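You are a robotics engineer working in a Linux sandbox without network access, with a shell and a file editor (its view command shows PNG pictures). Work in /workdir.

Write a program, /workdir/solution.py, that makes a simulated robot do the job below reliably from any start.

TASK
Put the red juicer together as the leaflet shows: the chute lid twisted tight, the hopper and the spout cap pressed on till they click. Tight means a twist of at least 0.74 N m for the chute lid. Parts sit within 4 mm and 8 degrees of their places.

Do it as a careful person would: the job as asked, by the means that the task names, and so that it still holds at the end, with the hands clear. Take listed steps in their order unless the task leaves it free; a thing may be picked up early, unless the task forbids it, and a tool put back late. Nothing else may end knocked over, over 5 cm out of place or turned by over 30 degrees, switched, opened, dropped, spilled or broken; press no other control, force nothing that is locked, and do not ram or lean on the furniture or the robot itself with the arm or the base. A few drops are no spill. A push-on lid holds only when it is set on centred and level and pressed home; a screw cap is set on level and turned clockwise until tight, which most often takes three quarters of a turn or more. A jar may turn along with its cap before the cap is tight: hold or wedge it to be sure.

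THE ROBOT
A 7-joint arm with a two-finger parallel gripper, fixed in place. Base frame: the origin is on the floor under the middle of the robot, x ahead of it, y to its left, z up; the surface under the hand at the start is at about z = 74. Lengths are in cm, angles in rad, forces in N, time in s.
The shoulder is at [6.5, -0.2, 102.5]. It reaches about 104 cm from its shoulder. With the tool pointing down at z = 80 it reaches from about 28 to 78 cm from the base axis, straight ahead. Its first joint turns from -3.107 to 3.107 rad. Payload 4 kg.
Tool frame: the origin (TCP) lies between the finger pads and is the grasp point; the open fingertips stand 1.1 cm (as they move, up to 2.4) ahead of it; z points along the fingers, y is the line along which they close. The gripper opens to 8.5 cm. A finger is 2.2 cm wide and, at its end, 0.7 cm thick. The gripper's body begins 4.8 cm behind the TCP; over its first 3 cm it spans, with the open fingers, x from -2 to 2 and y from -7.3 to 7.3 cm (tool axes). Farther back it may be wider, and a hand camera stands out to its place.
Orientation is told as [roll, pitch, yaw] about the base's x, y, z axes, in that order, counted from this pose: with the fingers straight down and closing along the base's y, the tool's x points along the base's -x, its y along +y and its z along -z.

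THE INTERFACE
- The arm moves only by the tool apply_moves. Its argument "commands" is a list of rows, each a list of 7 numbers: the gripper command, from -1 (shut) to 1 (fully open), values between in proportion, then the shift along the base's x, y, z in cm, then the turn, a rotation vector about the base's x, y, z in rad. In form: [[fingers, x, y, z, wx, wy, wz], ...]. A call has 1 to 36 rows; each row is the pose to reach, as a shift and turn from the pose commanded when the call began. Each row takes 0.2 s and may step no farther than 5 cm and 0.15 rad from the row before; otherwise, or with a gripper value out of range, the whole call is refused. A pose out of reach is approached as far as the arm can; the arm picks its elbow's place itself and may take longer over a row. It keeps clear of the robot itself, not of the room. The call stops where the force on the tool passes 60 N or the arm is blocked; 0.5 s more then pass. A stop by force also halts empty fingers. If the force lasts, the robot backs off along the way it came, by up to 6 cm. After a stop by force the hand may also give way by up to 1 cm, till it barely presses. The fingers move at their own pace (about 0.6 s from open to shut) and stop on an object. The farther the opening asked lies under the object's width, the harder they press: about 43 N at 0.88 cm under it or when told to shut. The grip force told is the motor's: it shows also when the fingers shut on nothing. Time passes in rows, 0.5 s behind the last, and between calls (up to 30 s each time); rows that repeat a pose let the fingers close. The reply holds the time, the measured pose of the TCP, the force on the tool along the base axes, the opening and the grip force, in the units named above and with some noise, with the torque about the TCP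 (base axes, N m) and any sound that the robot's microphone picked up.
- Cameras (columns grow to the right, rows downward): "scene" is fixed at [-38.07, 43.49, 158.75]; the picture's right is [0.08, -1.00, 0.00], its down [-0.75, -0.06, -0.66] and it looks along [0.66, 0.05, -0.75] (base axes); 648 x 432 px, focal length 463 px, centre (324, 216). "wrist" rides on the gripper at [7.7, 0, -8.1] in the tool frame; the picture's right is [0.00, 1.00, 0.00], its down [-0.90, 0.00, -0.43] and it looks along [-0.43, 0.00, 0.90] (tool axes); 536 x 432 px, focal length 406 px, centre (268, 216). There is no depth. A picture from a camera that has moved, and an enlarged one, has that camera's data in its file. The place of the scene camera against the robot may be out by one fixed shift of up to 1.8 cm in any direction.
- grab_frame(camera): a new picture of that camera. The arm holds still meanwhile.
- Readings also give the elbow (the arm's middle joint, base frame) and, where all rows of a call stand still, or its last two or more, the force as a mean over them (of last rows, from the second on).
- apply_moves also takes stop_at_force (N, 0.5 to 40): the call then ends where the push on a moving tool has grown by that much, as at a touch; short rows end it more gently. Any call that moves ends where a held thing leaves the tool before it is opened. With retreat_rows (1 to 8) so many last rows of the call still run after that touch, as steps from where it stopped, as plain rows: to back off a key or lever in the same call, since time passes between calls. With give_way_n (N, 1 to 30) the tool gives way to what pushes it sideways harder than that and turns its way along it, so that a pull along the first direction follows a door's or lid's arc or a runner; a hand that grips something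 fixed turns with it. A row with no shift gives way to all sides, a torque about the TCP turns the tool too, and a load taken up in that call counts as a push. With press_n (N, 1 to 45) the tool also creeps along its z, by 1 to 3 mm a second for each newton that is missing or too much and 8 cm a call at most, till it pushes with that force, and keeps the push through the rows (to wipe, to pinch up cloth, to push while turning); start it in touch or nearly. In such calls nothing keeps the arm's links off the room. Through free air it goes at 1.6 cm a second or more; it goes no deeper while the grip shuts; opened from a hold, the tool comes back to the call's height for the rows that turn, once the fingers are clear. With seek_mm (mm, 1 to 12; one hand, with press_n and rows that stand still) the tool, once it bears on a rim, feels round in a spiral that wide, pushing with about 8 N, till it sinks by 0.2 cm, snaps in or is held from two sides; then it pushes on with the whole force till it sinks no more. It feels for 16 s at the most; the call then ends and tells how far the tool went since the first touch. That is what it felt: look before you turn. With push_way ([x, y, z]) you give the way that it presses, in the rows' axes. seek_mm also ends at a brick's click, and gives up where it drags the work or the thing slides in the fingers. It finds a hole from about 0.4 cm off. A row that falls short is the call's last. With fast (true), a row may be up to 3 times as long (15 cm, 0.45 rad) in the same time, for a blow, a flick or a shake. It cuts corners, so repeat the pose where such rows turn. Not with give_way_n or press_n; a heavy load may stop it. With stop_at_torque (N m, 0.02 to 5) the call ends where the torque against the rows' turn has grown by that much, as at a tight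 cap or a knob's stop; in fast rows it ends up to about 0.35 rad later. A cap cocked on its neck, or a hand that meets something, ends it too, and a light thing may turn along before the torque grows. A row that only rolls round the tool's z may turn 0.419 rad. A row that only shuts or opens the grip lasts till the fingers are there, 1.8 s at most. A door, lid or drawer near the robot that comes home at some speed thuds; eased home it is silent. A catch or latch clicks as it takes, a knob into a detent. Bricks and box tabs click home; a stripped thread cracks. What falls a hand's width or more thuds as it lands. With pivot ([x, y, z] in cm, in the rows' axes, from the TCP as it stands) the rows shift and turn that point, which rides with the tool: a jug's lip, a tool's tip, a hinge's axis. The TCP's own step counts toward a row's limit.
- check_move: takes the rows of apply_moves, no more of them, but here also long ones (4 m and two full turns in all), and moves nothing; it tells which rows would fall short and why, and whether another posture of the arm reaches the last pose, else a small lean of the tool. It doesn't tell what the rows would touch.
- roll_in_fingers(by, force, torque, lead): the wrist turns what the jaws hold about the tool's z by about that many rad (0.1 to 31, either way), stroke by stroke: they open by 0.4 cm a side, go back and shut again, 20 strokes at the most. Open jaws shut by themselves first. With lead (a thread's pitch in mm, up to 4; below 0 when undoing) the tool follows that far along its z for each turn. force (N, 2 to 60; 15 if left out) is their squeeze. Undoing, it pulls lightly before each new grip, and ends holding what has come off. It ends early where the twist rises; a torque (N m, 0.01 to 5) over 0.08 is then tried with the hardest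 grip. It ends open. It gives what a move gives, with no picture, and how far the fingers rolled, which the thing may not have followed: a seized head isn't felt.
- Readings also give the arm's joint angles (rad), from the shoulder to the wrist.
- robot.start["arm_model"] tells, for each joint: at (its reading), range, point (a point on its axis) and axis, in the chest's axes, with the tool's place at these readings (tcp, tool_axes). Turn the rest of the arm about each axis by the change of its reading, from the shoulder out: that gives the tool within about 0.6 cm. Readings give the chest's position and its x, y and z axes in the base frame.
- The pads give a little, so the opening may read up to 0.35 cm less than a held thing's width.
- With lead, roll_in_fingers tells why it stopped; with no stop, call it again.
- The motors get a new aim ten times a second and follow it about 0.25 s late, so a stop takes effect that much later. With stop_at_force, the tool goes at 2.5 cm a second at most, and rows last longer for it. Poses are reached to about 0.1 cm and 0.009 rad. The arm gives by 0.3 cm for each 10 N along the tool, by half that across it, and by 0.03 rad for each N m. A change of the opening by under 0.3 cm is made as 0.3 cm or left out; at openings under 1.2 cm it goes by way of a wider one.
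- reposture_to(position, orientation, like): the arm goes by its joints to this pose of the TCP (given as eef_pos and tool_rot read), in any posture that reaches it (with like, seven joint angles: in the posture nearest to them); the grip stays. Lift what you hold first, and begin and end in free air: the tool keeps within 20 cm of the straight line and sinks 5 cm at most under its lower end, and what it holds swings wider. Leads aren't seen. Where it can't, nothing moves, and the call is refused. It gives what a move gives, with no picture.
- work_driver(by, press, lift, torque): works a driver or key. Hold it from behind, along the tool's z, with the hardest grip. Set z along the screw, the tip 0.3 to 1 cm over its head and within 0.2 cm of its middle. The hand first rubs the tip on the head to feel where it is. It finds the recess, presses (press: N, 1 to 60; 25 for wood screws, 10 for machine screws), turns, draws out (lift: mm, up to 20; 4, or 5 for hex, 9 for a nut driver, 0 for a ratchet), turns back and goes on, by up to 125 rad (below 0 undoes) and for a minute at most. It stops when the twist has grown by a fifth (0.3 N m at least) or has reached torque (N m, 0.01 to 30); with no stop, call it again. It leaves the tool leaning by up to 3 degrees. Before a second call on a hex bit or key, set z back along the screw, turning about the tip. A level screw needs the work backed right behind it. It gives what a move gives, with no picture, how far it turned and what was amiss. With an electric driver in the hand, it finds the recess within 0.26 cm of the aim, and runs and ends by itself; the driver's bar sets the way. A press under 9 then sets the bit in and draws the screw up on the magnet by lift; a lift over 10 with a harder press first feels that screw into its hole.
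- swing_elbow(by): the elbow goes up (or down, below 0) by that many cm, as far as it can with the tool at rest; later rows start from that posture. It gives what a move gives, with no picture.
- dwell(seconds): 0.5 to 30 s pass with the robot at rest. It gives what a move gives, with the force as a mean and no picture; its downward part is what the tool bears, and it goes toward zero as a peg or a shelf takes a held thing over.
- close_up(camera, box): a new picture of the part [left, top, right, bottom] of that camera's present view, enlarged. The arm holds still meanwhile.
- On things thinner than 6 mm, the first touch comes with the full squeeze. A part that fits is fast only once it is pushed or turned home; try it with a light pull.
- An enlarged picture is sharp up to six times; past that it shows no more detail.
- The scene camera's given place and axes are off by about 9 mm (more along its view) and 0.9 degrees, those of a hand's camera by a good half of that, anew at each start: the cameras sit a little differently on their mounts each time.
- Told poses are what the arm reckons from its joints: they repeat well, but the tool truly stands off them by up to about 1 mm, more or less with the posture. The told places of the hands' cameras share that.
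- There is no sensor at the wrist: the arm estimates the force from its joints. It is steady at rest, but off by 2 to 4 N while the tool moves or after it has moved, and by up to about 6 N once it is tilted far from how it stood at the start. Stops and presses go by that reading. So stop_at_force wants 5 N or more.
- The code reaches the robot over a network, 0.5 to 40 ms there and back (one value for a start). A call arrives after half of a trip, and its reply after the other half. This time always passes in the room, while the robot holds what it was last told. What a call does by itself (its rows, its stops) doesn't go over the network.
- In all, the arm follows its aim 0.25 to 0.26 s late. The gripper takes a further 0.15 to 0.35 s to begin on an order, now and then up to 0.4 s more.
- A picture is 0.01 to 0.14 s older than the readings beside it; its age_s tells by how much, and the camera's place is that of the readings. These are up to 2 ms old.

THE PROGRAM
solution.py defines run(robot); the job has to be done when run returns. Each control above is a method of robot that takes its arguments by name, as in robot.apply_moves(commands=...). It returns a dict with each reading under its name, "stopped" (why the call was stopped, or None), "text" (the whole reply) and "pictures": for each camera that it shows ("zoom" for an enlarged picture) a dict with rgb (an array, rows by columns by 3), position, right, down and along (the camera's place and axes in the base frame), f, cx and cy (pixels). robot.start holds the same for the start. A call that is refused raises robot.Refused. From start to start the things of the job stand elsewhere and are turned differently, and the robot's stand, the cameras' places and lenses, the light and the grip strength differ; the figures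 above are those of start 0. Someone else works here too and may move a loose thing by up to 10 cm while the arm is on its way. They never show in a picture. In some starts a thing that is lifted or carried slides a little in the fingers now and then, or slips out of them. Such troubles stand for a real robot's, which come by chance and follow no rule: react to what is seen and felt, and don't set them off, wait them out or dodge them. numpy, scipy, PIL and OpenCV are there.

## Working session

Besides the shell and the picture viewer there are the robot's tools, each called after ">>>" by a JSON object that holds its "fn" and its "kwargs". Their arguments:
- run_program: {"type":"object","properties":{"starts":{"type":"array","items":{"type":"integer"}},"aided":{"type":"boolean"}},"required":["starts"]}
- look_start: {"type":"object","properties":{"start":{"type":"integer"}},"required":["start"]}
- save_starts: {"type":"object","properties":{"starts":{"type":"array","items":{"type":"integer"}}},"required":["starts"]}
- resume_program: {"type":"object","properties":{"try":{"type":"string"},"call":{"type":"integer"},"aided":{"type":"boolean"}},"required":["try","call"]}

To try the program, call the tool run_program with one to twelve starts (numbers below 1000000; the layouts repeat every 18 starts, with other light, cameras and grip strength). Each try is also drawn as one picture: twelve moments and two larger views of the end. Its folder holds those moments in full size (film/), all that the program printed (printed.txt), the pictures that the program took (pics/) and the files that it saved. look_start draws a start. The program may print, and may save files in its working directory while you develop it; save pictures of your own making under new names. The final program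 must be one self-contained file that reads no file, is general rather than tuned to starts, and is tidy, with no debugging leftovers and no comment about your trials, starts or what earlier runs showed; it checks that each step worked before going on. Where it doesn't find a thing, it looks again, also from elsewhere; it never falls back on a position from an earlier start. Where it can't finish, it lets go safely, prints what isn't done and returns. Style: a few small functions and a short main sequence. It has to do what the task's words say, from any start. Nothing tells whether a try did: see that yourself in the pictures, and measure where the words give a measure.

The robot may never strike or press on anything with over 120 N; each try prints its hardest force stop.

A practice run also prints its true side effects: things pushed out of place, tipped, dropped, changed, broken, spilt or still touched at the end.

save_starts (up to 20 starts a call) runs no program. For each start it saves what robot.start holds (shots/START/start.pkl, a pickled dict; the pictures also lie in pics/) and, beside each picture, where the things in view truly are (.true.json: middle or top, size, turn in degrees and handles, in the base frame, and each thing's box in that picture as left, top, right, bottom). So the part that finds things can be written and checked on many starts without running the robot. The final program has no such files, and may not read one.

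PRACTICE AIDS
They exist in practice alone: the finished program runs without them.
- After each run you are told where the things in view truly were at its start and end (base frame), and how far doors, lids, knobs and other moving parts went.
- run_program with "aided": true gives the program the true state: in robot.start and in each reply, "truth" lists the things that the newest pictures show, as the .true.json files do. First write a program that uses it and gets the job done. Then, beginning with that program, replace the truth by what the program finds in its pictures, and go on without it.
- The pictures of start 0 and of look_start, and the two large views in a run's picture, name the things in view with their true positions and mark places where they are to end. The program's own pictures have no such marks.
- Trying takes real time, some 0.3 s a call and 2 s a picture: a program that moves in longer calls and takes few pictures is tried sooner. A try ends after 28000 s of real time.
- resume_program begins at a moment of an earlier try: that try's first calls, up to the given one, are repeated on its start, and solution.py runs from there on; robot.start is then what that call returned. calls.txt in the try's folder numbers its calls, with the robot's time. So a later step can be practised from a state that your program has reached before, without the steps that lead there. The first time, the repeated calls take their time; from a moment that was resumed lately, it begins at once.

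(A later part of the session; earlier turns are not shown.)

```bash
cd /workdir && cat src/c_arm.py src/d_sight.py src/d_fit.py
```

```text
# ---------------------------------------------------------------- the arm

class Arm:
    """Sends rows to the robot and keeps its newest readings."""

    def __init__(self, robot):
        self.robot = robot
        self.opening = 8.5
        self.held = 0.0   # width of what the fingers hold
        self.clicked = False
        self.note(robot.start)

    def note(self, reply):
        self.reply = reply
        self.hand = frame(reply["eef_pos"], *reply["tool_rot"]) @ FINGERS_DOWN
        self.force, self.twist, self.width = np.array(reply["ft_force"]), reply["torque"][2], reply["grip_width"]
        self.clicked |= any(sound in reply["text"] for sound in ("heard: snap", "heard: click"))
        return reply["stopped"]

    def use(self, control, **arguments):
        """Call one of the robot's controls; returns why the arm was stopped, or None."""
        try:
            return self.note(control(**arguments))
        except self.robot.Refused as refusal:
            raise Trouble(f"a move was refused ({refusal})") from refusal

    def send(self, moves, **options):
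        rows = [[self.opening / 4.25 - 1, *map(float, move)] for move in moves]
        return self.use(self.robot.apply_moves, commands=rows, **options)

    def move_to(self, hand):
        turn = Rotation.from_matrix(hand[:3, :3] @ self.hand[:3, :3].T).as_rotvec()
        return np.r_[hand[:3, 3] - self.hand[:3, 3], turn]

    def follow(self, path, step=3.5, **options):
        """Go through the poses in turn, as far as they are within reach; returns why the arm was stopped, or None."""
        corners = coordinates(np.array([self.hand, *path]))
        if len(path) == 1:
            corners[:, 5] = np.unwrap(corners[:, 5])
        legs = np.diff(corners, axis=0)
        lengths = np.maximum(np.linalg.norm(legs[:, :3], axis=1) / step, np.linalg.norm(legs[:, 3:], axis=1) / 0.11)
        marks = np.r_[0, np.cumsum(lengths + 1e-6)]
        along = np.linspace(0, marks[-1], int(np.ceil(marks[-1])) + 1)[1:]
        hands = poses(np.stack([np.interp(along, marks, column) for column in corners.T], 1))
        for chunk in np.array_split(hands, int(np.ceil(len(hands) / 24))):
            stopped = self.send([self.move_to(hand) for hand in chunk], **options)
            if stopped or "out of reach" in self.reply["text"]:
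                break
        return stopped

    def go(self, path, step=3.5):
        """Follow a way that ought to be free."""
        for _ in range(3):
            stopped = self.follow(path, step)
            if self.lost_hold():
                raise Trouble("the part has slipped out of the fingers")
            if not stopped:
                return
            if "left the tool" not in stopped:
                break
            path = path[np.argmin([np.linalg.norm(self.move_to(hand)) for hand in path]):]
        raise Trouble(f"the arm has {stopped}")

    def lost_hold(self):
        return self.width < self.held - 0.3

    def settle(self, hand):
        """Take out what is left of the error at a pose in free air."""
        for _ in range(3):
            shift, turn = np.linalg.norm(self.move_to(hand).reshape(2, 3), axis=1)
            if shift > 3 or turn > 0.3:
                raise Trouble("the arm does not get there")
            if shift < 0.08 and turn < 0.008:
                return
            self.go([hand])

    def fingers(self, opening):
        self.opening = min(opening, 8.5)
        if self.send([np.zeros(6)] * 3):
            self.send([np.zeros(6)] * 3)

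    def raise_elbow(self):
        """Bring the arm into its plain posture, with the tool at rest."""
        if abs(self.reply["joint angles"][2]) > 0.5:
            self.use(self.robot.swing_elbow, by=10)

    def is_contorted(self):
        joints = self.reply["joint angles"]
        return abs(joints[2]) > 0.6 or not 0.1 < joints[5] < 1.95 or self.hand[2, 2] > -0.65

    def unfold(self, toward):
        """Bring the hand up and high over the table toward that point, with the arm in its plain posture."""
        bearing = outward(toward) + np.pi
        over = SHOULDER + [42 * np.cos(bearing), 42 * np.sin(bearing), 15]
        for place in np.r_[self.hand[:2, 3], over[2]], over:
            yaw = heading(self.hand @ FINGERS_DOWN) + outward(place) - outward(self.hand[:3, 3])
            self.go([frame(place, yaw=yaw) @ FINGERS_DOWN])
        with suppress(Trouble):
            self.use(self.robot.reposture_to, position=over.tolist(), orientation=[0, 0, outward(toward)],
                     like=[bearing, 0.25, 0, 1.15, 0, 1.75, 0])


# ---------------------------------------------------------------- pictures

def told_camera(data):
    """The pose of a picture's camera as the robot gives it; its axes are right, down and along."""
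    camera = frame(data["position"])
    camera[:3, :3] = Rotation.from_matrix(np.column_stack([data["right"], data["down"], data["along"]])).as_matrix()
    return camera


def nudged(numbers):
    """A pose from a shift and a turn, six numbers or an array of them."""
    return frame(numbers[..., :3], *np.moveaxis(numbers[..., 3:], -1, 0))


def look_up(image, pixels):
    """An image's values at an array (rows, columns, 2) of pixel places; zero outside it."""
    if not pixels.size:
        return np.zeros(pixels.shape[:2] + image.shape[2:], image.dtype)
    return cv2.remap(image, (pixels - 0.5).astype(np.float32), None, cv2.INTER_LINEAR)


class Picture:
    """A camera's picture, with the place of the camera and the edges in it."""

    def __init__(self, data, correction):
        self.told = told_camera(data)
        self.camera, self.focal, self.centre = self.told @ correction, data["f"], np.array([data["cx"], data["cy"]])
        tone = gaussian_filter(np.log(np.asarray(data["rgb"], np.float32) + 25), (0.9, 0.9, 0))
        self.free = np.pad(np.ones(np.subtract(tone.shape[:2], 8), np.float32), 4)
        self.tint = tone @ np.float32([[1 / 3, 1, 0], [1 / 3, -1, 1], [1 / 3, 0, -1]])
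        self.tint -= np.median(self.tint[self.tint[..., 0] >= np.quantile(self.tint[..., 0], 0.6)], 0)
        down, right = np.gradient(tone, axis=(0, 1))
        strength = np.sqrt((right ** 2 + down ** 2).sum(-1)) + 1e-6
        around, grain = gaussian_filter(strength, 3), np.median(strength)
        weight = (strength - 0.7 * around).clip(0) / (0.6 * strength + 1.5 * grain) / strength ** 2
        # The edges' normals with their angle doubled, so that either sign of the contrast counts alike.
        self.edges = np.stack([(right ** 2 - down ** 2).sum(-1), (2 * right * down).sum(-1)], -1) * weight[..., None]
        self.blurred = {}

    def mask_fingers(self, hand, opening):
        side, tip = opening / 2, tip_ahead(opening)
        finger = [(1.2, side - 0.1, side + 1.0, tip), (1.2, side - 0.1, side + 1.6, tip - 4.0)]
        link = [(1.7, side, side + 1.9, tip - 3.4), (2.0, side, side + 3.8, tip - 6.5)]
        for sign, ends in product((1, -1), (finger, link)):
            corners = [(x, sign * y, z) for wide, near, far, z in ends for x in (wide, -wide) for y in (near, far)]
            cv2.fillConvexPoly(self.free, cv2.convexHull(self.pixels(hand, corners).astype(np.int32)), 0)

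    def pixels(self, poses, points, camera=None):
        """Where points of a part show, for one pose of it or an array of them."""
        lens = np.array([[self.focal, 0, self.centre[0], 0], [0, self.focal, self.centre[1], 0], [0, 0, 1, 0]])
        views = (lens @ np.linalg.inv(self.camera if camera is None else camera) @ poses).astype(poses.dtype)
        column, row, depth = np.moveaxis(views, -2, 0) @ np.c_[points, np.ones(len(points))].T.astype(views.dtype)
        depth = depth.clip(0.1)
        return np.stack([column / depth, row / depth], -1)

    def eye(self, pose):
        return (np.linalg.inv(pose) @ self.camera)[:3, 3]

    def shows(self, pose, points, hiders=()):
        """Which points are in the picture, and not behind the fingers or these (shape, pose)."""
        seen = look_up(self.free, self.pixels(pose, points)[None])[0] > 0.5
        for shape, where in hiders:
            seen &= ~hidden(shape, placed(np.linalg.inv(where) @ pose, points), self.eye(where))
        return seen

    def tints(self, pose, points):
        """Brightness, red over green and green over blue at these points, counted from the table's; or NaN."""
        tints = look_up(self.tint, self.pixels(pose, points)[None])[0]
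        return np.where(self.shows(pose, points)[:, None], tints, np.nan)

    def edge_strength(self, pixels, normals, blur=0):
        """How clearly there is an edge with these normals at pixels (any number, point, 2)."""
        if blur not in self.blurred:
            self.blurred[blur] = gaussian_filter(self.edges * self.free[..., None], (blur, blur, 0))
        edges, (x, y) = look_up(self.blurred[blur], pixels), normals.T.astype(np.float32)
        return edges[..., 0] * (x * x - y * y) + edges[..., 1] * 2 * x * y


# ---------------------------------------------------------------- outlines

@cache
def section_image(section):
    """A body's section, filled, with 20 pixels to the cm and a margin of 1 cm."""
    image = np.zeros((720, 200), np.uint8)
    cv2.fillPoly(image, [np.round((np.array(section) + [0, 1]) * 20).astype(np.int32)], 1)
    return cv2.erode(image, np.ones((3, 3), np.uint8))


def hidden(shape, points, eye):
    """Which points a shape hides from the eye; all in the shape's frame."""
    top, ways = max(z for _, section in shape.bodies() for _, z in section), unit(eye - points)
    length = ((top - points[:, 2]) / ways[:, 2].clip(0.3)).max(initial=1)
    rays = points[:, None] + ways[:, None] * np.arange(0.2, min(length, 34), 0.15)[:, None]
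    covered = np.zeros(len(points), bool)
    for x, section in shape.bodies():
        places = np.stack([np.hypot(rays[..., 0] - x, rays[..., 1]), rays[..., 2] + 1], -1)
        covered |= look_up(section_image(tuple(section)), 20 * places + 0.5).any(1)
    return covered


def straight_line(ends, spacing):
    """Points and directions along a straight edge."""
    along = np.subtract(ends[1], ends[0])
    points = np.linspace(*ends, int(np.linalg.norm(along) / spacing) + 3)[1:-1]
    return points, np.tile(unit(along), (len(points), 1))


def lathe_lines(x, section, eye, spacing):
    """Points and directions along a body's rings, and along its sides as the eye sees them."""
    away, bearing = np.hypot(eye[0] - x, eye[1]), np.arctan2(eye[1], eye[0] - x)
    for (r, z), (next_r, next_z) in zip(section, section[1:] + section[:1]):
        if r > 0:
            a = np.linspace(0, 2 * np.pi, int(2 * np.pi * r / spacing) + 6, endpoint=False)
            yield np.c_[x + r * np.cos(a), r * np.sin(a), 0 * a + z], np.c_[-np.sin(a), np.cos(a), 0 * a]
        grazing = (next_z - z) * r + (next_r - r) * (eye[2] - z)
        if r > 0 and next_z - z > 0.9 and abs(grazing) < (next_z - z) * away:
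            for a in bearing + np.array([1, -1]) * np.arccos(grazing / ((next_z - z) * away)):
                yield straight_line([(x + r * np.cos(a), r * np.sin(a), z),
                                     (x + next_r * np.cos(a), next_r * np.sin(a), next_z)], 2 * spacing)


class Outline:
    """The edges of a shape that a picture should show, with the shape at about this pose."""

    def __init__(self, picture, shape, pose, hiders=(), round_only=False, gap=6):
        self.picture, self.pose = picture, pose
        eye = picture.eye(pose)
        self.scale = picture.focal / np.linalg.norm(eye - max(z for _, z in shape.section) * UP)
        spacing = gap / self.scale
        lines = [(*line, x == 0) for x, section in shape.bodies() for line in lathe_lines(x, section, eye, spacing)]
        lines += [(*straight_line(ends, 0.5 * spacing), False) for ends in shape.edges]
        points, directions, centred = zip(*(line for line in lines if line[2] or not round_only))
        centred, points = np.repeat(centred, [len(line) for line in points]), np.vstack(points)
        seen = ~hidden(shape, points, eye)
        self.whole = seen.sum()
        seen &= picture.shows(pose, points, hiders)
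        self.points, self.centred = points[seen], centred[seen]
        along = picture.pixels(pose, points + 0.01 * np.vstack(directions)) - picture.pixels(pose, points)
        self.normals = unit(along)[seen, ::-1] * [1, -1]

    def off_axis(self):
        kept = ~self.centred
        self.points, self.normals, self.centred = self.points[kept], self.normals[kept], self.centred[kept]
        return self

    def strength(self, poses, blur=0):
        """For each of many poses: the sum of the edges that lie under the outline."""
        batches = np.array_split(poses.astype(np.float32), len(poses) // 300 + 1)
        outlines = (self.picture.pixels(batch, self.points) for batch in batches)
        return np.concatenate([self.picture.edge_strength(pixels, self.normals, blur).sum(1) for pixels in outlines])

    def match(self, pose, reach):
        """Find the edge next to each point, so many pixels away at most."""
        steps = np.linspace(-reach - 0.5, reach + 0.5, int(4 * reach) + 3)
        pixels = self.picture.pixels(pose, self.points)
        profile = self.picture.edge_strength(pixels + steps[:, None, None] * self.normals, self.normals)
        best, each = (profile * (1 - 0.4 * (steps[:, None] / reach) ** 2))[1:-1].argmax(0) + 1, np.arange(len(pixels))
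        near = profile[np.clip(best + np.arange(-2, 3)[:, None], 0, len(steps) - 1), each].clip(0) + 1e-6
        self.found = pixels + (steps[best] + np.linspace(-1, 1, 5) @ near / near.sum(0))[:, None] * self.normals
        self.weights = profile[best, each].clip(0, 1) ** 2

    def misses(self, pose, camera=None):
        """How many pixels the outline lies off the edges that were found."""
        unspun = placed(frame(yaw=-heading(np.linalg.inv(self.pose) @ pose)), self.points)
        pixels = self.picture.pixels(pose, np.where(self.centred[:, None], unspun, self.points), camera)
        return self.weights * ((pixels - self.found) * self.normals).sum(1)


# ---------------------------------------------------------------- fitting

def lattice(reach, step):
    """All shifts and turns within six reaches, in these steps."""
    axes = [np.arange(-round(r / s), round(r / s) + 1) * s for r, s in zip(reach, np.broadcast_to(step, 6))]
    return np.stack(np.meshgrid(*axes, indexing="ij"), -1)


def guesses(shape, picture, pose, reach, pivot, hiders=(), round_only=False, count=3):
    """The poses, within that reach about the pivot, at which most edges lie under the shape's outline."""
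    outline = Outline(picture, shape, pose, hiders, round_only, gap=8)
    if len(outline.points) < 10:
        return []
    offsets = lattice(reach, np.repeat([3.3, 0.45], 3) / outline.scale)
    poses = pivot @ nudged(offsets.reshape(-1, 6)) @ np.linalg.inv(pivot) @ pose
    strength = outline.strength(poses, 1.5)
    tops = np.flatnonzero(strength == maximum_filter(strength.reshape(offsets.shape[:-1]), 5).ravel())
    return list(poses[tops[np.argsort(-strength[tops])[:count]]])


def refine(shape, pictures, pose, spread, pivot, hiders=(), round_only=False):
    """Draw a shape's outline onto the edges near it, by shifts and turns about the pivot of about that spread.

    Returns how well the edges then support it, from 0 to 1, and the pose.
    """
    numbers, inside = np.zeros(6), np.linalg.inv(pivot) @ pose
    outlines = [Outline(picture, shape, pose, hiders, round_only) for picture in pictures]
    outlines = [outline for outline in outlines if len(outline.points) > 0.1 * outline.whole]

    def misses(numbers):
        moved = pivot @ nudged(numbers * spread) @ inside
        return np.concatenate([numbers] + [outline.misses(moved) for outline in outlines])

    for reach in (3, 2, 1.5):
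        for outline in outlines:
            outline.match(pose, reach)
        numbers = least_squares(misses, numbers, loss="soft_l1", f_scale=0.5, ftol=1e-3).x
        pose = pivot @ nudged(numbers * spread) @ inside
    points = sum(len(outline.points) for outline in outlines)
    return sum(outline.strength(pose[None])[0] for outline in outlines) / (points + 15), pose


def best_fit(shape, picture, pose, reach, spread, hiders=(), pivot=None):
    """Search within a reach and refine, about a pivot or the upright; returns the support and the pose."""
    pivot = frame(pose[:3, 3]) if pivot is None else pivot
    starts = [pose] + guesses(shape, picture, pose, reach, pivot, hiders, count=5)
    return max((refine(shape, [picture], start, spread, pivot, hiders) for start in starts), key=first)


def calibrate(pictures, base):
    """Correct the camera's place on the wrist so that all pictures of the base agree.

    Returns the least support in any picture, and the correction.
    """
    outlines = []
    for picture in pictures:
        outline = Outline(picture, SHAPES[BASE], base)
        if len(outline.points) > 0.5 * outline.whole:
            _, fit = best_fit(SHAPES[BASE], picture, base, (1.8, 1.8, 1.2, 0, 0, 0), (0.3, 0.3, 0.3, 0.01, 0.01, 0.03))
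            outline.match(fit, 1.5)
            outlines.append(outline)

    def unpack(numbers):
        return nudged(numbers[:6] * np.repeat([0.5, 0.008], 3)), base @ frame([*numbers[6:8], 0], yaw=0.05 * numbers[8])

    def misses(numbers):
        correction, pose = unpack(numbers)
        return np.concatenate([2 * numbers] + [each.misses(pose, each.picture.told @ correction) for each in outlines])

    numbers = np.zeros(9)
    for reach in (3, 2, 1.5):
        numbers = least_squares(misses, numbers, loss="soft_l1", f_scale=0.5, ftol=1e-4).x
        correction, pose = unpack(numbers)
        for picture in pictures:
            picture.camera = picture.told @ correction
        for outline in outlines:
            outline.match(pose, reach)
    return min((outline.strength(pose[None])[0] / len(outline.points) for outline in outlines), default=0), correction
```

```bash
cd /workdir && cat src/d_find.py src/e_eye.py src/dbg.py src/tight.py sub.py; ls runs | tail -15
```

```text
# ---------------------------------------------------------------- finding

def table_point(picture, pixel, height=0.0):
    """The point that a pixel shows, taken to lie this high over the table."""
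    ray = picture.camera[:3, :3] @ [*(pixel - picture.centre), picture.focal]
    return picture.camera[:3, 3] + ray * (TABLE + height - picture.camera[2, 3]) / ray[2]


def largest_patch(mask):
    """The columns and rows of a mask's largest patch, thin lines left out."""
    labels, _ = label(binary_opening(mask, np.ones((3, 3))))
    return np.argwhere(labels.T == np.bincount(labels.ravel(), minlength=2)[1:].argmax() + 1)


def largest_red_thing(picture):
    """The place on the table under it, as a list that is empty if there is none."""
    pixels = largest_patch(picture.tint[..., 1] > 0.45)
    return [table_point(picture, pixels.mean(0), 6) - 6 * UP] if len(pixels) > 100 else []


def table_bounds(pictures, base):
    """Tall posts just beyond those edges of the table at which there may be a wall."""
    points = lattice((80, 80, 0, 0, 0, 0), 1.0)[..., :3].reshape(-1, 3)
    wood = np.any([(abs(picture.tints(base, points)) < [0.7, 0.09, 0.08]).all(-1) for picture in pictures], 0)
    cells = largest_patch(wood.reshape(161, 161).T) - 80
    (left, front), (right, back) = cells.min(0) - 4.5, cells.max(0) + 4.5
    posts = []
    for start, end in ((left, front), (left, back)), ((left, back), (right, back)), ((right, back), (right, front)):
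        line = np.linspace((*start, 0), (*end, 0), 25)
        if np.any([picture.shows(base, line) for picture in pictures], 0).mean() > 0.4:
            posts += [(x, y, 3, 200) for x, y, _ in placed(base, line)]
    return np.reshape(posts, (-1, 4))


def likeness(shape, pictures, pose):
    """How well the colour at that pose suits the shape, from 0 to 1."""
    if shape.tint is None:
        return 1.0
    faces = [(r * np.cos(a), r * np.sin(a), z) for ends in zip(shape.section, shape.section[1:])
             for r, z in straight_line(ends, 1.0)[0] for a in TURNS[::4]]
    tints = np.vstack([picture.tints(pose, faces) for picture in pictures])
    tints = tints[np.isfinite(tints[:, 0])]
    return np.exp(-(((np.median(tints, 0) - shape.tint) / [0.9, 0.4, 0.35]) ** 2).sum()) if len(tints) else 0.0


def candidates(shape, pictures, hiders=(), stance=np.eye(4)):
    """Places on the table where the shape may be, upright or in that stance, as (rating, pose)."""
    found = []
    for picture in pictures:
        middle = frame(table_point(picture, picture.centre), yaw=heading(picture.camera))
        reach = np.r_[picture.centre * np.linalg.norm(picture.eye(middle)) / picture.focal, 0, 0, 0, 0]
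        count = int(200 / shape.section[0][0] ** 2)
        peaks = guesses(shape, picture, middle @ stance, reach, middle, round_only=True, count=count)
        for guess in [peak for peak in peaks if likeness(shape, [picture], peak) > 0.45][:2]:
            if all(apart(guess, pose) > 0.25 for _, pose in found):
                views = [view for view in pictures if view.shows(guess, [UP])[0]]
                support, pose = refine(shape, views, guess, (0.3, 0.3, 0, 0, 0, 0.1), frame(guess[:3, 3]), hiders,
                                       round_only=True)
                found.append((support * likeness(shape, views or [picture], pose), pose))
    return found


def turned(shape, pictures, pose):
    """Turn a pose about its axis till what sticks out lies on edges and the marks lie on red; then refine it."""
    pictures, fine = [view for view in pictures if view.shows(pose, [UP])[0]], frame(yaw=np.radians(np.arange(-15, 15)))
    if not pictures:
        return 0.0, pose
    ratings, poses = [], []
    for middle in pose @ frame(yaw=TURNS[::3]):
        outlines = [Outline(picture, shape, middle).off_axis() for picture in pictures]
        points = sum(len(outline.points) for outline in outlines)
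        edges = sum(outline.strength(middle @ fine, 1) for outline in outlines) / (points + 15)
        marks = np.reshape([placed(turn, shape.marks or np.zeros((0, 3))) for turn in fine], (-1, 3))
        red = np.nan_to_num([picture.tints(middle, marks)[:, 1].reshape(len(fine), -1) for picture in pictures])
        ratings += list(edges + 0.2 * red.sum((0, 2)) / max(len(shape.marks), 1))
        poses += list(middle @ fine)
    pose = poses[np.argmax(ratings)]
    return refine(shape, pictures, pose, (0.3, 0.3, 0, 0, 0, 0.03), pose)


def find_juicer(fitted, pictures, last_seen=()):
    """The pose of the base with these parts on it, or None."""
    shape = juicer_with(fitted)
    fits = [turned(shape, pictures, pose) for _, pose in sorted(candidates(shape, pictures), key=first)[-2:]]
    fits += [refine(shape, pictures, pose, (0.3, 0.3, 0, 0, 0, 0.03), pose) for pose in last_seen]
    support, pose = max(fits, key=first, default=(0, None))
    return pose if support > 0.27 else None


def find_parts(names, pictures, juicer):
    """Ratings and poses of loose parts round the juicer (shape, pose): the surest first, and no two in one place."""
    finds = [(rating, name, pose) for name in names for rating, pose in candidates(SHAPES[name], pictures, [juicer])]
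    found, taken = {}, [(juicer[1] @ frame(place_on_base(name)), POSTS[name][0][1])
                        for name in (BASE, "juice beaker", "pulp beaker") if name not in names]
    for rating, name, pose in sorted(finds, key=first, reverse=True):
        radius = POSTS[name][0][1]
        free = all(apart(pose, other) > radius + size - 1.5 for other, size in taken)
        if rating > 0.24 and free and name not in found:
            found[name] = rating, pose if STEPS[name].turns == 36 else turned(SHAPES[name], pictures, pose)[1]
            taken.append((pose, radius))
    return found


def find_toppled(name, pictures, others):
    """The pose of a part that lies on its side."""
    shape, finds = SHAPES[name], []
    if name in TOPPLED:
        tipped = frame(pitch=TOPPLED[name])
        for stance in frame(yaw=TURNS) @ raised(tipped, -min(placed(tipped, (r, 0, z))[2] for r, z in shape.section)):
            finds += candidates(shape, pictures, others, stance)
    for rating, pose in sorted(finds, key=first, reverse=True):
        free = all(apart(pose @ frame(5 * UP), where) > other.section[0][0] + 2 for other, where in others)
        if rating > 0.24 and free:
            return pose
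    raise Trouble(f"the {name} is nowhere to be seen")


class Eye:
    """The wrist camera, and what it tells of things whose place is nearly known."""

    def __init__(self, arm):
        self.arm, self.correction = arm, np.eye(4)
        self.mount = np.linalg.inv(arm.hand) @ told_camera(arm.robot.start["pictures"]["wrist"])

    def look(self):
        self.picture = Picture(self.arm.robot.grab_frame(camera="wrist")["pictures"]["wrist"], self.correction)
        self.picture.mask_fingers(self.arm.hand, self.arm.width)
        return self.picture

    def locate(self, name, pose, reach, hiders, in_doubt=False):
        """Where a part stands, within that reach of a pose. In doubt its colour has to agree, too."""
        shape, turn = SHAPES[name], 0.06 * (name == BOWL or is_toppled(pose))
        spread, needed = (0.3, 0.3, 0.05, 0, 0, turn), 0.34 if shape.is_grey() else 0.15
        support, fit = best_fit(shape, self.look(), pose, (reach, reach, 0, 0, 0, turn), spread, hiders)
        if support < 0.3 or in_doubt and support * likeness(shape, [self.picture], fit) < needed:
            raise Trouble(f"the {name} is not where it should be")
        return raised(fit, pose[2, 3] - fit[2, 3])

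    def grip(self, name, grip):
        """How a part now sits in the fingers."""
        hand, turn = self.arm.hand, 0.15 * (name == BOWL)
        pose, spread = hand @ np.linalg.inv(grip), (0.2, 0.1, 0.3, 0.01, 0.03, 0.4 * turn)
        support, fit = best_fit(SHAPES[name], self.look(), pose, (0.3, 0.2, 0.5, 0, 0.03, turn), spread, pivot=hand)
        slid = best_fit(SHAPES[name], self.picture, fit, (0.6, 0.15, 2.3, 0, 0.09, 0), spread, pivot=hand)
        if slid[0] > support + 0.05:
            support, fit = slid
        if support < 0.3:
            raise Trouble(f"the {name} does not sit right in the fingers")
        return np.linalg.inv(fit) @ hand if turn or np.linalg.norm((fit - pose)[:3, 3]) > 0.42 else grip

    def has_moved(self, shape, pose, hiders, by=0.45):
        """Whether the last picture has a shape's place well in view, and does not show it there."""
        outline = Outline(self.picture, shape, pose, hiders)
        if len(outline.points) < 30 + 0.12 * outline.whole:
            return False
        support, fit = best_fit(shape, self.picture, pose, (0.2, 0.2, 0, 0, 0, 0), (0.2, 0.2, 0.03, 0, 0, 0.01), hiders)
        return support < 0.125 or apart(fit, pose) > by


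# ================= development only =================
import builtins, pickle, time, traceback
LOG = open('log.txt', 'w', buffering=1)
def dbg(*a): builtins.print(*a, file=LOG)
def say(*a): dbg(*a); builtins.print(*a)
print = say
SHOTS, STATE = [], dict(tag='start', name=None, known={})


class Logged:
    def __init__(self, robot):
        self._r = robot; self.start = robot.start; self.Refused = robot.Refused; self.n = 0
    def __getattr__(self, name):
        f = getattr(self._r, name)
        def call(**kw):
            r = f(**kw); self.n += 1
            k = {a: (len(b) if a == 'commands' else b) for a, b in kw.items()}
            if name == 'grab_frame':
                job = STATE['job']; seen = {t['name']: t for t in r.get('truth') or []}
                for n, t in seen.items():
                    o = STATE['known'].get(n)
                    if o and n != STATE['name'] and n not in job.fitted and np.hypot(*np.subtract(t['centre'], o['centre'])[:2]) > 0.45:
                        say('   MOVED', n, o['centre'], '->', t['centre'], t['yaw'], t['tilt'], 'at', STATE['name'], self.n)
                    STATE['known'][n] = t
                callers = [fr.name for fr in traceback.extract_stack()[:-1]][-5:]
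                SHOTS.append(dict(call=self.n, tag=callers, name=STATE['name'], hand=job.arm.hand, width=job.arm.width, truth=seen, camera=kw['camera'],
                                  at=dict(job.at), grip=job.grip, fitted=list(job.fitted), correction=job.eye.correction))
                pickle.dump(SHOTS, open('log.pkl', 'wb'))
                dbg(' #%d' % self.n, 'picture', len(SHOTS) + 1, *callers[-4:])
            elif 'eef_pos' in r:
                extra = [l for l in r['text'].split('\n') if l.split(':')[0] not in ('t','eef_pos','tool_rot','ft_force','torque','grip_width','grasp_force','joint angles','elbow','chest position','chest axes',"joints allow a turn about the tool's z of")]
                dbg(' #%d'%self.n, name[:5], *k.values(), r['eef_pos'], r['tool_rot'], 'F', r['ft_force'], 'T', r['torque'], 'w', r['grip_width'], r['grasp_force'], 'q', ' '.join('%.1f'%v for v in r['joint angles']), 'el', r['elbow'], extra or '')
            return r
        return call


def miss(name, pose):
    t = STATE['known'].get(name)
    if not t: return ''
    c = placed(pose, (0, -0.25 * (name == BOWL), t['size'][2] / 2))
    return 'miss %s yaw %.0f tilt %s' % (np.round(c - t['centre'], 2), (np.degrees(heading(pose)) - t['yaw'] + 180) % 360 - 180 if name in (BASE, BOWL, 'wiper cage') else 0, t['tilt'])


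def wrap(owner, name, after):
    f = owner[name] if isinstance(owner, dict) else getattr(owner, name)
    def g(*a, **k):
        r = f(*a, **k); after(r, *a, **k); return r
    owner.__setitem__(name, g) if isinstance(owner, dict) else setattr(owner, name, g)

def _fit(r, shape, *a, **k):
    n = next((n for n, s in SHAPES.items() if s is shape), BASE)
    dbg('   fit', n, '%.2f' % r[0], miss(n, r[1]))
wrap(globals(), 'best_fit', _fit)
wrap(globals(), 'calibrate', lambda r, *a: dbg('   calibrated %.2f' % r[0], r[1][:3, 3].round(2)))
wrap(globals(), 'find_juicer', lambda r, *a: dbg('   juicer', None if r is None else miss(BASE, r)))
wrap(globals(), 'find_parts', lambda r, names, *a: [dbg('   part', n, *(('%.2f' % r[n][0], miss(n, r[n][1])) if n in r else ['MISSING'])) for n in names])
wrap(Job, 'lower', lambda r, s, n, g: (say if np.linalg.norm((s.arm.hand - g)[:2, 3]) > 0.14 else dbg)('   lowered', n, (s.arm.hand - g)[:3, 3].round(2)))
_init, _step, _run = Job.__init__, Job.fit, run
def _i(self, robot): _init(self, robot); STATE['job'] = self
def _s(self, name): STATE['name'] = name; dbg('=====', name, 't', self.arm.reply['t'], 'cpu %.0f' % time.process_time()); _step(self, name)
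Job.__init__, Job.fit = _i, _s
def run(robot):
    _run(Logged(robot))
    dbg('END t', STATE['job'].arm.reply['t'], 'cpu %.0f' % time.process_time())
_aside = Job.move_aside
def _a(self, name):
    was = self.at[name][:2, 3].round(1); STATE['name'], old = name, STATE['name']
    _aside(self, name); STATE['name'] = old
    say('   ASIDE', name, was, '->', self.at[name][:2, 3].round(1), miss(name, self.at[name]))
Job.move_aside = _a


_bearings = Job.get_bearings
def _b(self):
    _bearings(self)
    name = 'spout cap'; base = self.at[BASE]
    rng = np.random.default_rng(int(abs(base[0, 3]) * 1000))
    posts = self.posts(name); own = np.array([(*placed(base, (x, 0, 0))[:2], r) for x, r, h in POSTS[BASE]])
    for _ in range(3000):
        local = (rng.uniform(-16, 16), rng.uniform(-8, 10), 0); p = placed(base, local)
        g = (np.hypot(*(own[:, :2] - p[:2]).T) - own[:, 2]).min() - 1.25
        if not 0.35 < g < 1.2 or (np.hypot(*(posts[:, :2] - p[:2]).T) - posts[:, 2]).min() < 1.55: continue
        later = copy(self); later.at = self.at | {o: base @ frame(place_on_base(o)) for o in before(name)} | {name: frame(p)}
        plan = later.plan(name, later.seat(name)); gap = -9
        if plan:
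            take = frame(p) @ plan[0]
            gap = clearance(np.array([take, backed(take, 4), backed(take, 9), raised(take, 14)]), hand_balls(4.25), later.posts(name)).min()
        if gap > 0.1: continue
        plan = self.plan(name, frame(p))
        if plan: break
    say('   TIGHT at', np.round(local, 1), 'gap %.2f' % g, 'later %.2f' % gap)
    self.grasp(name, plan[0]); self.arm.go([raised(self.arm.hand, 2)], step=1.0); self.at[name] = plan[1]; self.let_go(name)
    self.at[name] = self.eye.locate(name, self.at[name], 0.5, self.things(name).values())
Job.get_bearings = _b
_f2 = Job.fit
def _f(self, name):
    if name == 'wiper cage': raise Trouble('enough')
    _f2(self, name)
Job.fit = _f
def sub(f,a,b):
    s=open('src/'+f).read(); assert s.count(a)==1,(f,a,s.count(a)); open('src/'+f,'w').write(s.replace(a,b))
033_start111
034_start102
034_start111
035_start111
036_start111
037_start102
038_start102
039_start0
039_start13
039_start16
039_start17
039_start2
039_start4
039_start7
039_start9
```

```bash
cd /workdir && for s in 7 9 0; do echo "#### $s"; cat runs/039_start$s/printed.txt | cut -c1-200; done; grep -n "TIGHT" -A400 runs/039_start9/log.txt | grep -n "===== spout" -A45 | cut -c1-260
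```

```text
#### 7
   TIGHT at [ 6.3 -6.5  0. ] gap 0.85 later -9.00
   MOVED spout cap [27.6, 50.7, 75.0] -> [22.7, 28.6, 75.0] -165.0 0 at None 58
Trying again: the juicing bowl has moved.
Trying again: the juicing bowl has moved.
Trying again: the juicing bowl has moved.
Trying again: the juicing bowl has moved.
Trying again: the juicing bowl has moved.
Stopped: the juice beaker could not be fitted. Not done: juice beaker, pulp beaker, froth sieve, shaft seal, juicing bowl, spout cap, wiper cage, cone strainer, screw auger, chute lid, feed hopper, fo
#### 9
   TIGHT at [ 6.7 -5.7  0. ] gap 0.62 later -0.04
   MOVED spout cap [44.5, 20.9, 75.0] -> [44.4, 27.6, 75.0] -4.0 0 at None 51
Trying again: the fingers met something at the spout cap.
Trying again: the spout cap is nowhere to be seen.
Trying again: the spout cap is nowhere to be seen.
Trying again: the spout cap is nowhere to be seen.
Trying again: the spout cap is nowhere to be seen.
Stopped: the spout cap could not be fitted. Not done: spout cap, wiper cage, cone strainer, screw auger, chute lid, feed hopper, food pusher.
#### 0
   TIGHT at [-8.3 -5.5  0. ] gap 0.97 later -0.11
   MOVED spout cap [12.7, 38.8, 75.0] -> [16.3, 42.0, 75.0] -149.0 0 at None 52
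Trying again: the fingers met something at the spout cap.
Stopped: enough. Not done: wiper cage, cone strainer, screw auger, chute lid, feed hopper, food pusher.
181:241-===== spout cap t 308.1 cpu 180
182-242- #146 apply 14 [42.98, 29.3, 97.67] [-0.005, -0.162, 2.557] F [0.2, 2.0, -0.6] T [-0.36, 0.06, 0.11] w 4.23 0.1 q 0.7 0.5 0.3 1.5 -0.3 1.3 -1.0 el [21.01, 13.0, 139.6] 
183-243- #147 apply 14 [42.63, 22.65, 84.61] [0.0, -0.525, 1.217] F [-0.8, 1.3, -1.1] T [-0.17, -0.09, 0.06] w 4.23 0.0 q 0.4 0.5 0.2 2.2 -1.4 0.5 -0.9 el [23.99, 7.09, 139.89] 
184-244- #148 apply 1 [42.66, 22.77, 84.73] [-0.002, -0.526, 1.229] F [-1.3, 0.2, -1.8] T [0.02, -0.22, -0.06] w 4.23 0.0 q 0.4 0.5 0.2 2.2 -1.4 0.5 -0.9 el [23.9, 7.12, 139.89] 
185-245- #149 picture 43 set_in grasp locate look
186-246-   fit spout cap 0.51 miss [-0.02 -0.04  0.11] yaw 0 tilt 0
187-247-   fit motor base 0.34 miss [ 0.06 -0.03  0.06] yaw -0 tilt 0
188-248- #150 apply 3 [43.74, 25.94, 78.78] [0.004, -0.522, 1.222] F [0.5, -0.5, -0.4] T [-0.07, -0.19, 0.16] w 4.23 0.1 q 0.4 0.7 0.1 2.2 -1.7 0.5 -0.6 el [29.6, 10.29, 135.72] 
189-249- #151 picture 44 set_in grasp locate look
190-250-   fit spout cap 0.56 miss [-0.04 -0.2   0.17] yaw 0 tilt 0
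191-251- #152 apply 5 8 [44.12, 26.61, 77.31] [0.004, -0.522, 1.222] F [-0.8, -3.0, -0.4] T [-0.07, 0.06, 0.24] w 4.23 0.0 q 0.4 0.7 0.1 2.2 -1.8 0.5 -0.6 el [30.8, 11.4, 134.52] ["stopped in row 5: the force on the tool changed by as much as was asked; the co
192-252-Trying again: the fingers met something at the spout cap.
193-253- #153 apply 3 [44.1, 26.61, 77.31] [0.005, -0.52, 1.215] F [-1.8, -3.7, -0.5] T [-0.06, -0.02, 0.17] w 3.57 0.5 q 0.5 0.7 0.1 2.2 -1.8 0.5 -0.6 el [30.8, 11.4, 134.52] ['mean force: [-1.8, -3.63, -0.3]']
194-254- #154 apply 6 [42.94, 23.42, 85.39] [0.004, -0.522, 1.213] F [-0.5, -1.2, -0.9] T [0.09, -0.21, 0.07] w 3.57 0.1 q 0.4 0.5 0.2 2.2 -1.3 0.5 -1.0 el [23.39, 7.02, 140.2] 
195-255- #155 apply 14 [56.37, 17.38, 86.41] [0.005, 0.068, 2.609] F [-1.9, 0.7, -2.5] T [-0.27, -0.24, 0.06] w 8.47 0.0 q 0.6 0.7 0.3 1.5 -0.2 0.9 -0.7 el [29.0, 13.91, 134.89] 
196-256- #156 apply 13 [63.7, 13.89, 109.39] [-0.003, 0.398, -2.906] F [-0.5, 2.0, -1.5] T [-0.39, -0.18, 0.05] w 8.47 0.1 q 0.3 0.4 0.1 1.3 -0.1 1.1 0.0 el [21.49, 4.28, 141.39] 
197-257- #157 picture 45 find_again views_round view look
198-258- #158 apply 6 [76.13, 27.9, 108.92] [0.001, 0.501, -2.761] F [-0.1, 1.3, -2.6] T [-0.22, -0.28, 0.11] w 8.47 0.0 q 0.4 0.8 0.1 0.7 -0.1 1.2 0.0 el [33.3, 11.0, 132.61] 
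199-259- #159 apply 1 [76.14, 27.92, 109.07] [0.0, 0.505, -2.761] F [0.4, 1.4, -2.9] T [-0.22, -0.18, 0.1] w 8.47 0.1 q 0.4 0.8 0.1 0.7 -0.1 1.2 0.0 el [33.09, 10.88, 132.71] 
200-260- #160 picture 46 find_again views_round view look
201-261- #161 apply 9 [56.47, 48.95, 109.34] [0.007, 0.398, -2.368] F [0.8, 1.4, -0.7] T [-0.2, 0.03, 0.04] w 8.47 0.1 q 0.8 0.7 0.0 0.8 -0.0 1.3 0.0 el [25.61, 18.6, 134.71] 
202-262- #162 apply 1 [56.49, 49.21, 109.42] [-0.002, 0.394, -2.372] F [0.6, 1.1, -1.1] T [-0.2, -0.08, 0.17] w 8.47 0.2 q 0.8 0.7 0.0 0.8 -0.0 1.3 0.0 el [25.81, 18.79, 134.49] 
203-263- #163 apply 1 [56.46, 49.08, 109.28] [-0.005, 0.403, -2.372] F [0.3, 1.7, -1.1] T [-0.22, -0.06, 0.13] w 8.47 0.2 q 0.8 0.7 0.0 0.8 -0.0 1.3 0.0 el [25.62, 18.51, 134.82] 
204-264- #164 apply 1 [56.54, 49.05, 109.42] [-0.005, 0.403, -2.373] F [0.1, 1.6, -1.2] T [-0.26, -0.06, 0.04] w 8.47 0.0 q 0.8 0.7 0.0 0.8 -0.0 1.3 0.0 el [25.7, 18.51, 134.8] 
205-265- #165 picture 47 find_again views_round view look
206-266- #166 apply 9 [33.86, 67.4, 109.03] [0.012, 0.501, -1.954] F [0.4, -0.2, 0.1] T [-0.07, -0.1, 0.1] w 8.47 0.0 q 1.1 0.7 -0.1 0.8 0.1 1.1 -0.0 el [17.4, 24.2, 134.98] 
207-267- #167 apply 1 [33.84, 67.39, 108.97] [-0.007, 0.501, -1.962] F [0.2, -0.2, 0.0] T [-0.11, -0.06, 0.22] w 8.47 0.1 q 1.1 0.7 -0.1 0.8 0.1 1.1 -0.0 el [17.61, 24.0, 135.0] 
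208-268- #168 picture 48 find_again views_round view look
209-269- #169 apply 5 [21.26, 56.29, 109.36] [0.002, 0.396, -1.841] F [0.1, 0.4, -0.2] T [-0.22, -0.05, 0.17] w 8.47 0.1 q 1.2 0.4 -0.1 1.3 0.1 1.1 -0.1 el [11.89, 14.19, 141.71] 
210-270- #170 apply 1 [21.18, 56.51, 109.39] [0.002, 0.396, -1.833] F [-0.3, -0.1, 0.3] T [-0.09, -0.23, 0.04] w 8.47 0.0 q 1.2 0.4 -0.1 1.3 0.1 1.1 -0.0 el [12.0, 14.31, 141.61] 
211-271- #171 apply 1 [21.27, 56.47, 109.38] [-0.007, 0.407, -1.836] F [0.0, 0.2, 0.2] T [-0.11, -0.11, 0.05] w 8.47 0.0 q 1.2 0.4 -0.1 1.3 0.1 1.0 -0.0 el [12.01, 13.99, 141.7] 
212-272- #172 apply 1 [21.33, 56.33, 109.38] [0.0, 0.396, -1.832] F [-0.9, 0.6, 0.5] T [-0.22, -0.27, -0.02] w 8.47 0.0 q 1.2 0.4 -0.1 1.3 0.1 1.1 -0.0 el [12.0, 14.2, 141.6] 
213-273- #173 picture 49 find_again views_round view look
214-274- #174 apply 9 [42.32, 34.94, 109.41] [0.0, 0.405, -2.379] F [-1.7, 2.6, -1.9] T [-0.38, -0.21, -0.05] w 8.47 0.1 q 0.8 0.2 0.1 1.6 -0.0 1.0 0.0 el [11.49, 4.91, 143.87] 
215-275- #175 picture 50 find_again views_round view look
216-276-   juicer miss [ 0.04 -0.05  0.05] yaw -0 tilt 0
217-277-   part spout cap MISSING
218-278-   part wiper cage 0.58 miss [-0.04  0.04  0.  ] yaw 180 tilt 0
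219-279-   part cone strainer 0.48 miss [-0.02  0.01  0.  ] yaw 0 tilt 0
220-280-   part screw auger 0.61 miss [0.03 0.   0.  ] yaw 0 tilt 0
221-281-   part chute lid 0.57 miss [ 0.03 -0.01  0.  ] yaw 0 tilt 0
222-282-   part feed hopper 0.51 miss [-0.04 -0.04  0.  ] yaw 0 tilt 0
223-283-   part food pusher 0.41 miss [ 0.   -0.12  0.  ] yaw 0 tilt 0
224-284- #176 apply 6 [25.94, 45.0, 109.35] [0.003, 0.295, -1.986] F [0.7, 0.5, -1.1] T [-0.09, -0.04, 0.17] w 8.47 0.0 q 1.1 0.2 -0.1 1.5 0.0 1.1 -0.0 el [10.71, 7.91, 143.5] 
225-285- #177 apply 1 [26.03, 44.93, 109.3] [0.003, 0.297, -1.988] F [0.5, 0.5, -1.2] T [-0.15, -0.06, 0.22] w 8.47 0.0 q 1.1 0.2 -0.1 1.5 0.0 1.1 -0.0 el [10.7, 7.79, 143.6] 
226-286- #178 apply 1 [26.01, 44.93, 109.49] [-0.004, 0.306, -1.99] F [0.5, -0.1, -1.1] T [-0.07, -0.04, 0.16] w 8.47 0.0 q 1.1 0.2 -0.1 1.5 0.0 1.1 -0.0 el [10.61, 7.62, 143.61] 
```

```bash
cd /workdir && grep "===== spout" -A50 runs/039_start0/log.txt | cut -c1-260
```

```text
===== spout cap t 252.0 cpu 124
 #140 apply 15 [19.24, 38.74, 97.65] [-0.004, -0.164, -0.574] F [1.0, 0.9, 0.2] T [-0.18, 0.21, -0.12] w 4.23 0.1 q 1.1 0.4 -0.4 1.7 0.3 1.2 1.0 el [13.71, 13.2, 141.71] 
 #141 apply 15 [12.9, 38.02, 84.72] [0.002, -0.525, 0.874] F [0.9, 1.1, 1.6] T [-0.26, 0.13, -0.18] w 4.23 0.0 q 1.4 0.4 -0.3 2.4 1.7 0.5 0.7 el [8.91, 16.81, 140.91] 
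 #142 picture 43 set_in grasp locate look
   fit spout cap 0.57 miss [-0.11 -0.04  0.17] yaw 0 tilt 0
   fit motor base 0.45 miss [-0.18 -0.11  0.12] yaw -1 tilt 0
   fit wiper cage 0.59 miss [0.03 0.15 0.04] yaw 180 tilt 0
   fit cone strainer 0.24 miss [0.07 0.52 0.  ] yaw 0 tilt 0
 #143 apply 3 [15.0, 40.62, 78.72] [0.002, -0.525, 0.871] F [0.7, -0.1, 1.4] T [-0.25, 0.06, -0.07] w 4.23 0.0 q 1.4 0.7 -0.3 2.4 2.0 0.6 0.4 el [12.1, 24.8, 135.88] 
 #144 apply 1 [15.12, 40.6, 78.97] [0.002, -0.525, 0.871] F [0.5, 0.1, 1.4] T [-0.28, 0.04, -0.2] w 4.23 0.1 q 1.3 0.6 -0.3 2.4 2.0 0.6 0.4 el [12.21, 24.49, 136.11] 
 #145 apply 1 [15.0, 40.7, 78.77] [-0.005, -0.52, 0.874] F [0.2, 0.1, 1.8] T [-0.19, 0.0, -0.11] w 4.23 0.0 q 1.4 0.7 -0.3 2.4 2.0 0.6 0.5 el [11.91, 24.7, 136.01] 
 #146 apply 1 [15.12, 40.58, 78.89] [0.001, -0.525, 0.871] F [0.2, 0.0, 1.6] T [-0.26, 0.02, -0.22] w 4.23 0.0 q 1.3 0.7 -0.3 2.4 2.0 0.6 0.4 el [12.19, 24.6, 136.0] 
 #147 picture 44 set_in grasp locate look
   fit spout cap 0.63 miss [-0.16 -0.09  0.08] yaw 0 tilt 0
 #148 apply 5 8 [15.68, 41.44, 76.91] [0.001, -0.525, 0.871] F [-0.5, 1.4, 1.6] T [-0.36, -0.11, 0.04] w 4.23 0.1 q 1.3 0.7 -0.3 2.4 2.1 0.6 0.4 el [13.4, 26.79, 134.1] ["stopped in row 5: the force on the tool changed by as much as was asked; the commanded po
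Trying again: the fingers met something at the spout cap.
 #149 apply 3 [15.75, 41.46, 76.92] [0.001, -0.525, 0.871] F [0.3, 1.4, 1.4] T [-0.48, -0.11, -0.04] w 3.51 0.1 q 1.3 0.7 -0.3 2.4 2.1 0.6 0.4 el [13.4, 26.79, 134.1] ['mean force: [-0.07, 1.35, 1.45]']
 #150 apply 6 [13.41, 38.72, 84.92] [0.003, -0.527, 0.871] F [0.5, 1.2, 1.0] T [-0.26, 0.15, -0.19] w 3.51 0.1 q 1.4 0.4 -0.3 2.4 1.7 0.5 0.8 el [9.31, 16.79, 140.91] 
 #151 apply 19 [31.78, 28.64, 96.94] [0.004, -0.103, -0.953] F [-0.1, -0.1, 1.1] T [-0.18, -0.11, 0.03] w 8.49 0.0 q 0.8 0.3 -0.2 1.8 0.2 1.1 1.2 el [15.1, 7.8, 142.81] 
 #152 apply 19 [49.39, 18.7, 109.37] [-0.003, 0.299, -2.737] F [-0.3, 0.1, 0.9] T [-0.2, 0.11, -0.23] w 8.49 0.0 q 0.5 0.2 0.2 1.6 -0.0 1.1 0.0 el [12.4, 3.2, 143.99] 
 #153 apply 1 [49.49, 18.7, 109.34] [-0.003, 0.298, -2.735] F [-0.4, 0.1, 1.1] T [-0.17, 0.08, -0.18] w 8.49 0.1 q 0.5 0.2 0.2 1.6 -0.0 1.1 0.0 el [12.39, 3.19, 143.91] 
 #154 picture 45 find_again views_round view look
 #155 apply 6 [61.82, 32.77, 109.31] [0.009, 0.402, -2.606] F [0.7, 0.7, 0.6] T [-0.22, 0.0, -0.09] w 8.49 0.0 q 0.6 0.5 0.1 1.1 -0.1 1.1 0.1 el [23.7, 11.69, 138.8] 
 #156 apply 1 [61.84, 32.7, 109.42] [0.002, 0.403, -2.609] F [0.5, 0.5, 0.6] T [-0.11, -0.03, -0.11] w 8.49 0.1 q 0.6 0.5 0.1 1.1 -0.1 1.1 0.1 el [23.71, 11.5, 138.91] 
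 #157 picture 46 find_again views_round view look
 #158 apply 9 [39.07, 52.55, 109.32] [0.0, 0.398, -2.136] F [-0.3, 1.3, 1.3] T [-0.33, -0.08, -0.21] w 8.49 0.2 q 1.0 0.5 -0.0 1.2 0.0 1.1 -0.0 el [16.68, 15.4, 140.2] 
 #159 picture 47 find_again views_round view look
 #160 apply 9 [17.08, 70.67, 109.01] [-0.005, 0.497, -1.732] F [-0.6, 1.2, 1.7] T [-0.36, -0.26, -0.23] w 8.49 0.0 q 1.4 0.7 -0.1 0.9 0.1 1.1 -0.0 el [11.8, 24.8, 136.0] 
 #161 apply 1 [17.24, 70.67, 109.04] [-0.007, 0.5, -1.733] F [-0.6, 1.2, 1.7] T [-0.49, -0.24, -0.22] w 8.49 0.0 q 1.4 0.7 -0.1 0.9 0.1 1.1 -0.0 el [11.88, 24.7, 135.99] 
 #162 picture 48 find_again views_round view look
 #163 apply 5 [3.98, 59.81, 109.32] [0.009, 0.405, -1.529] F [-1.1, 1.0, 1.4] T [-0.17, -0.19, -0.1] w 8.49 0.1 q 1.5 0.4 -0.2 1.3 0.1 1.1 -0.1 el [8.09, 16.59, 141.12] 
 #164 apply 1 [3.99, 59.95, 109.33] [-0.002, 0.405, -1.541] F [-1.2, 0.5, 1.8] T [-0.14, -0.29, -0.02] w 8.49 0.0 q 1.5 0.4 -0.2 1.3 0.1 1.1 -0.1 el [8.1, 16.69, 140.99] 
 #165 picture 49 find_again views_round view look
 #166 apply 9 [26.65, 41.45, 109.28] [-0.002, 0.291, -2.03] F [0.7, 0.8, 1.0] T [-0.19, 0.17, 0.07] w 8.49 0.2 q 1.1 0.2 -0.0 1.6 0.0 1.1 0.0 el [9.51, 5.4, 144.1] 
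 #167 apply 1 [26.66, 41.44, 109.36] [0.002, 0.304, -2.039] F [0.9, 0.6, 1.3] T [-0.16, 0.13, -0.03] w 8.49 0.0 q 1.1 0.1 -0.0 1.6 0.0 1.1 -0.0 el [9.29, 5.1, 144.08] 
 #168 picture 50 find_again views_round view look
   juicer miss [-0.13  0.09  0.05] yaw -0 tilt 0
   part spout cap 0.26 miss [-0.09 -0.04  0.05] yaw 0 tilt 0
   part wiper cage 0.62 miss [-0.02  0.06  0.  ] yaw 180 tilt 0
   part cone strainer 0.50 miss [-0.05  0.04  0.  ] yaw 0 tilt 0
   part screw auger 0.65 miss [-0.    0.08  0.  ] yaw 0 tilt 0
   part chute lid 0.62 miss [-0.03  0.05  0.  ] yaw 0 tilt 0
   part feed hopper 0.68 miss [-0.05  0.05  0.  ] yaw 0 tilt 0
   part food pusher 0.50 miss [0.01 0.04 0.  ] yaw 0 tilt 0
 #169 apply 6 [7.48, 48.64, 109.38] [0.0, 0.3, -1.604] F [1.2, 0.3, 0.8] T [-0.07, 0.11, -0.07] w 8.49 0.0 q 1.4 0.2 -0.2 1.5 0.1 1.1 -0.0 el [8.0, 8.4, 143.69] 
 #170 apply 1 [7.56, 48.76, 109.4] [-0.002, 0.3, -1.606] F [0.8, 0.3, 0.5] T [-0.12, 0.04, -0.08] w 8.49 0.0 q 1.4 0.2 -0.2 1.5 0.1 1.1 -0.0 el [8.08, 8.52, 143.6] 
 #171 picture 51 take_stock views_round view look
 #172 apply 7 [3.41, 72.03, 109.46] [-0.005, 0.401, -1.531] F [0.4, 1.8, 1.3] T [-0.39, -0.15, -0.15] w 8.49 0.0 q 1.5 0.8 -0.2 0.7 0.1 1.3 -0.0 el [7.31, 29.08, 132.9] 
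 #173 apply 1 [3.33, 72.06, 109.16] [0.004, 0.402, -1.536] F [1.2, 2.2, 1.7] T [-0.36, 0.11, 0.01] w 8.49 0.1 q 1.6 0.8 -0.2 0.7 0.1 1.3 -0.1 el [7.11, 29.1, 132.91] 
 #174 apply 1 [3.31, 72.07, 109.33] [0.003, 0.394, -1.528] F [0.7, 1.9, 0.9] T [-0.3, -0.01, -0.12] w 8.49 0.1 q 1.6 0.8 -0.2 0.6 0.1 1.3 -0.0 el [7.1, 29.4, 132.59] 
 #175 apply 1 [3.3, 72.03, 109.41] [-0.002, 0.4, -1.536] F [0.6, 1.9, 0.9] T [-0.42, -0.08, -0.06] w 8.49 0.1 q 1.6 0.8 -0.2 0.6 0.1 1.3 -0.1 el [7.18, 29.09, 132.78] 
```

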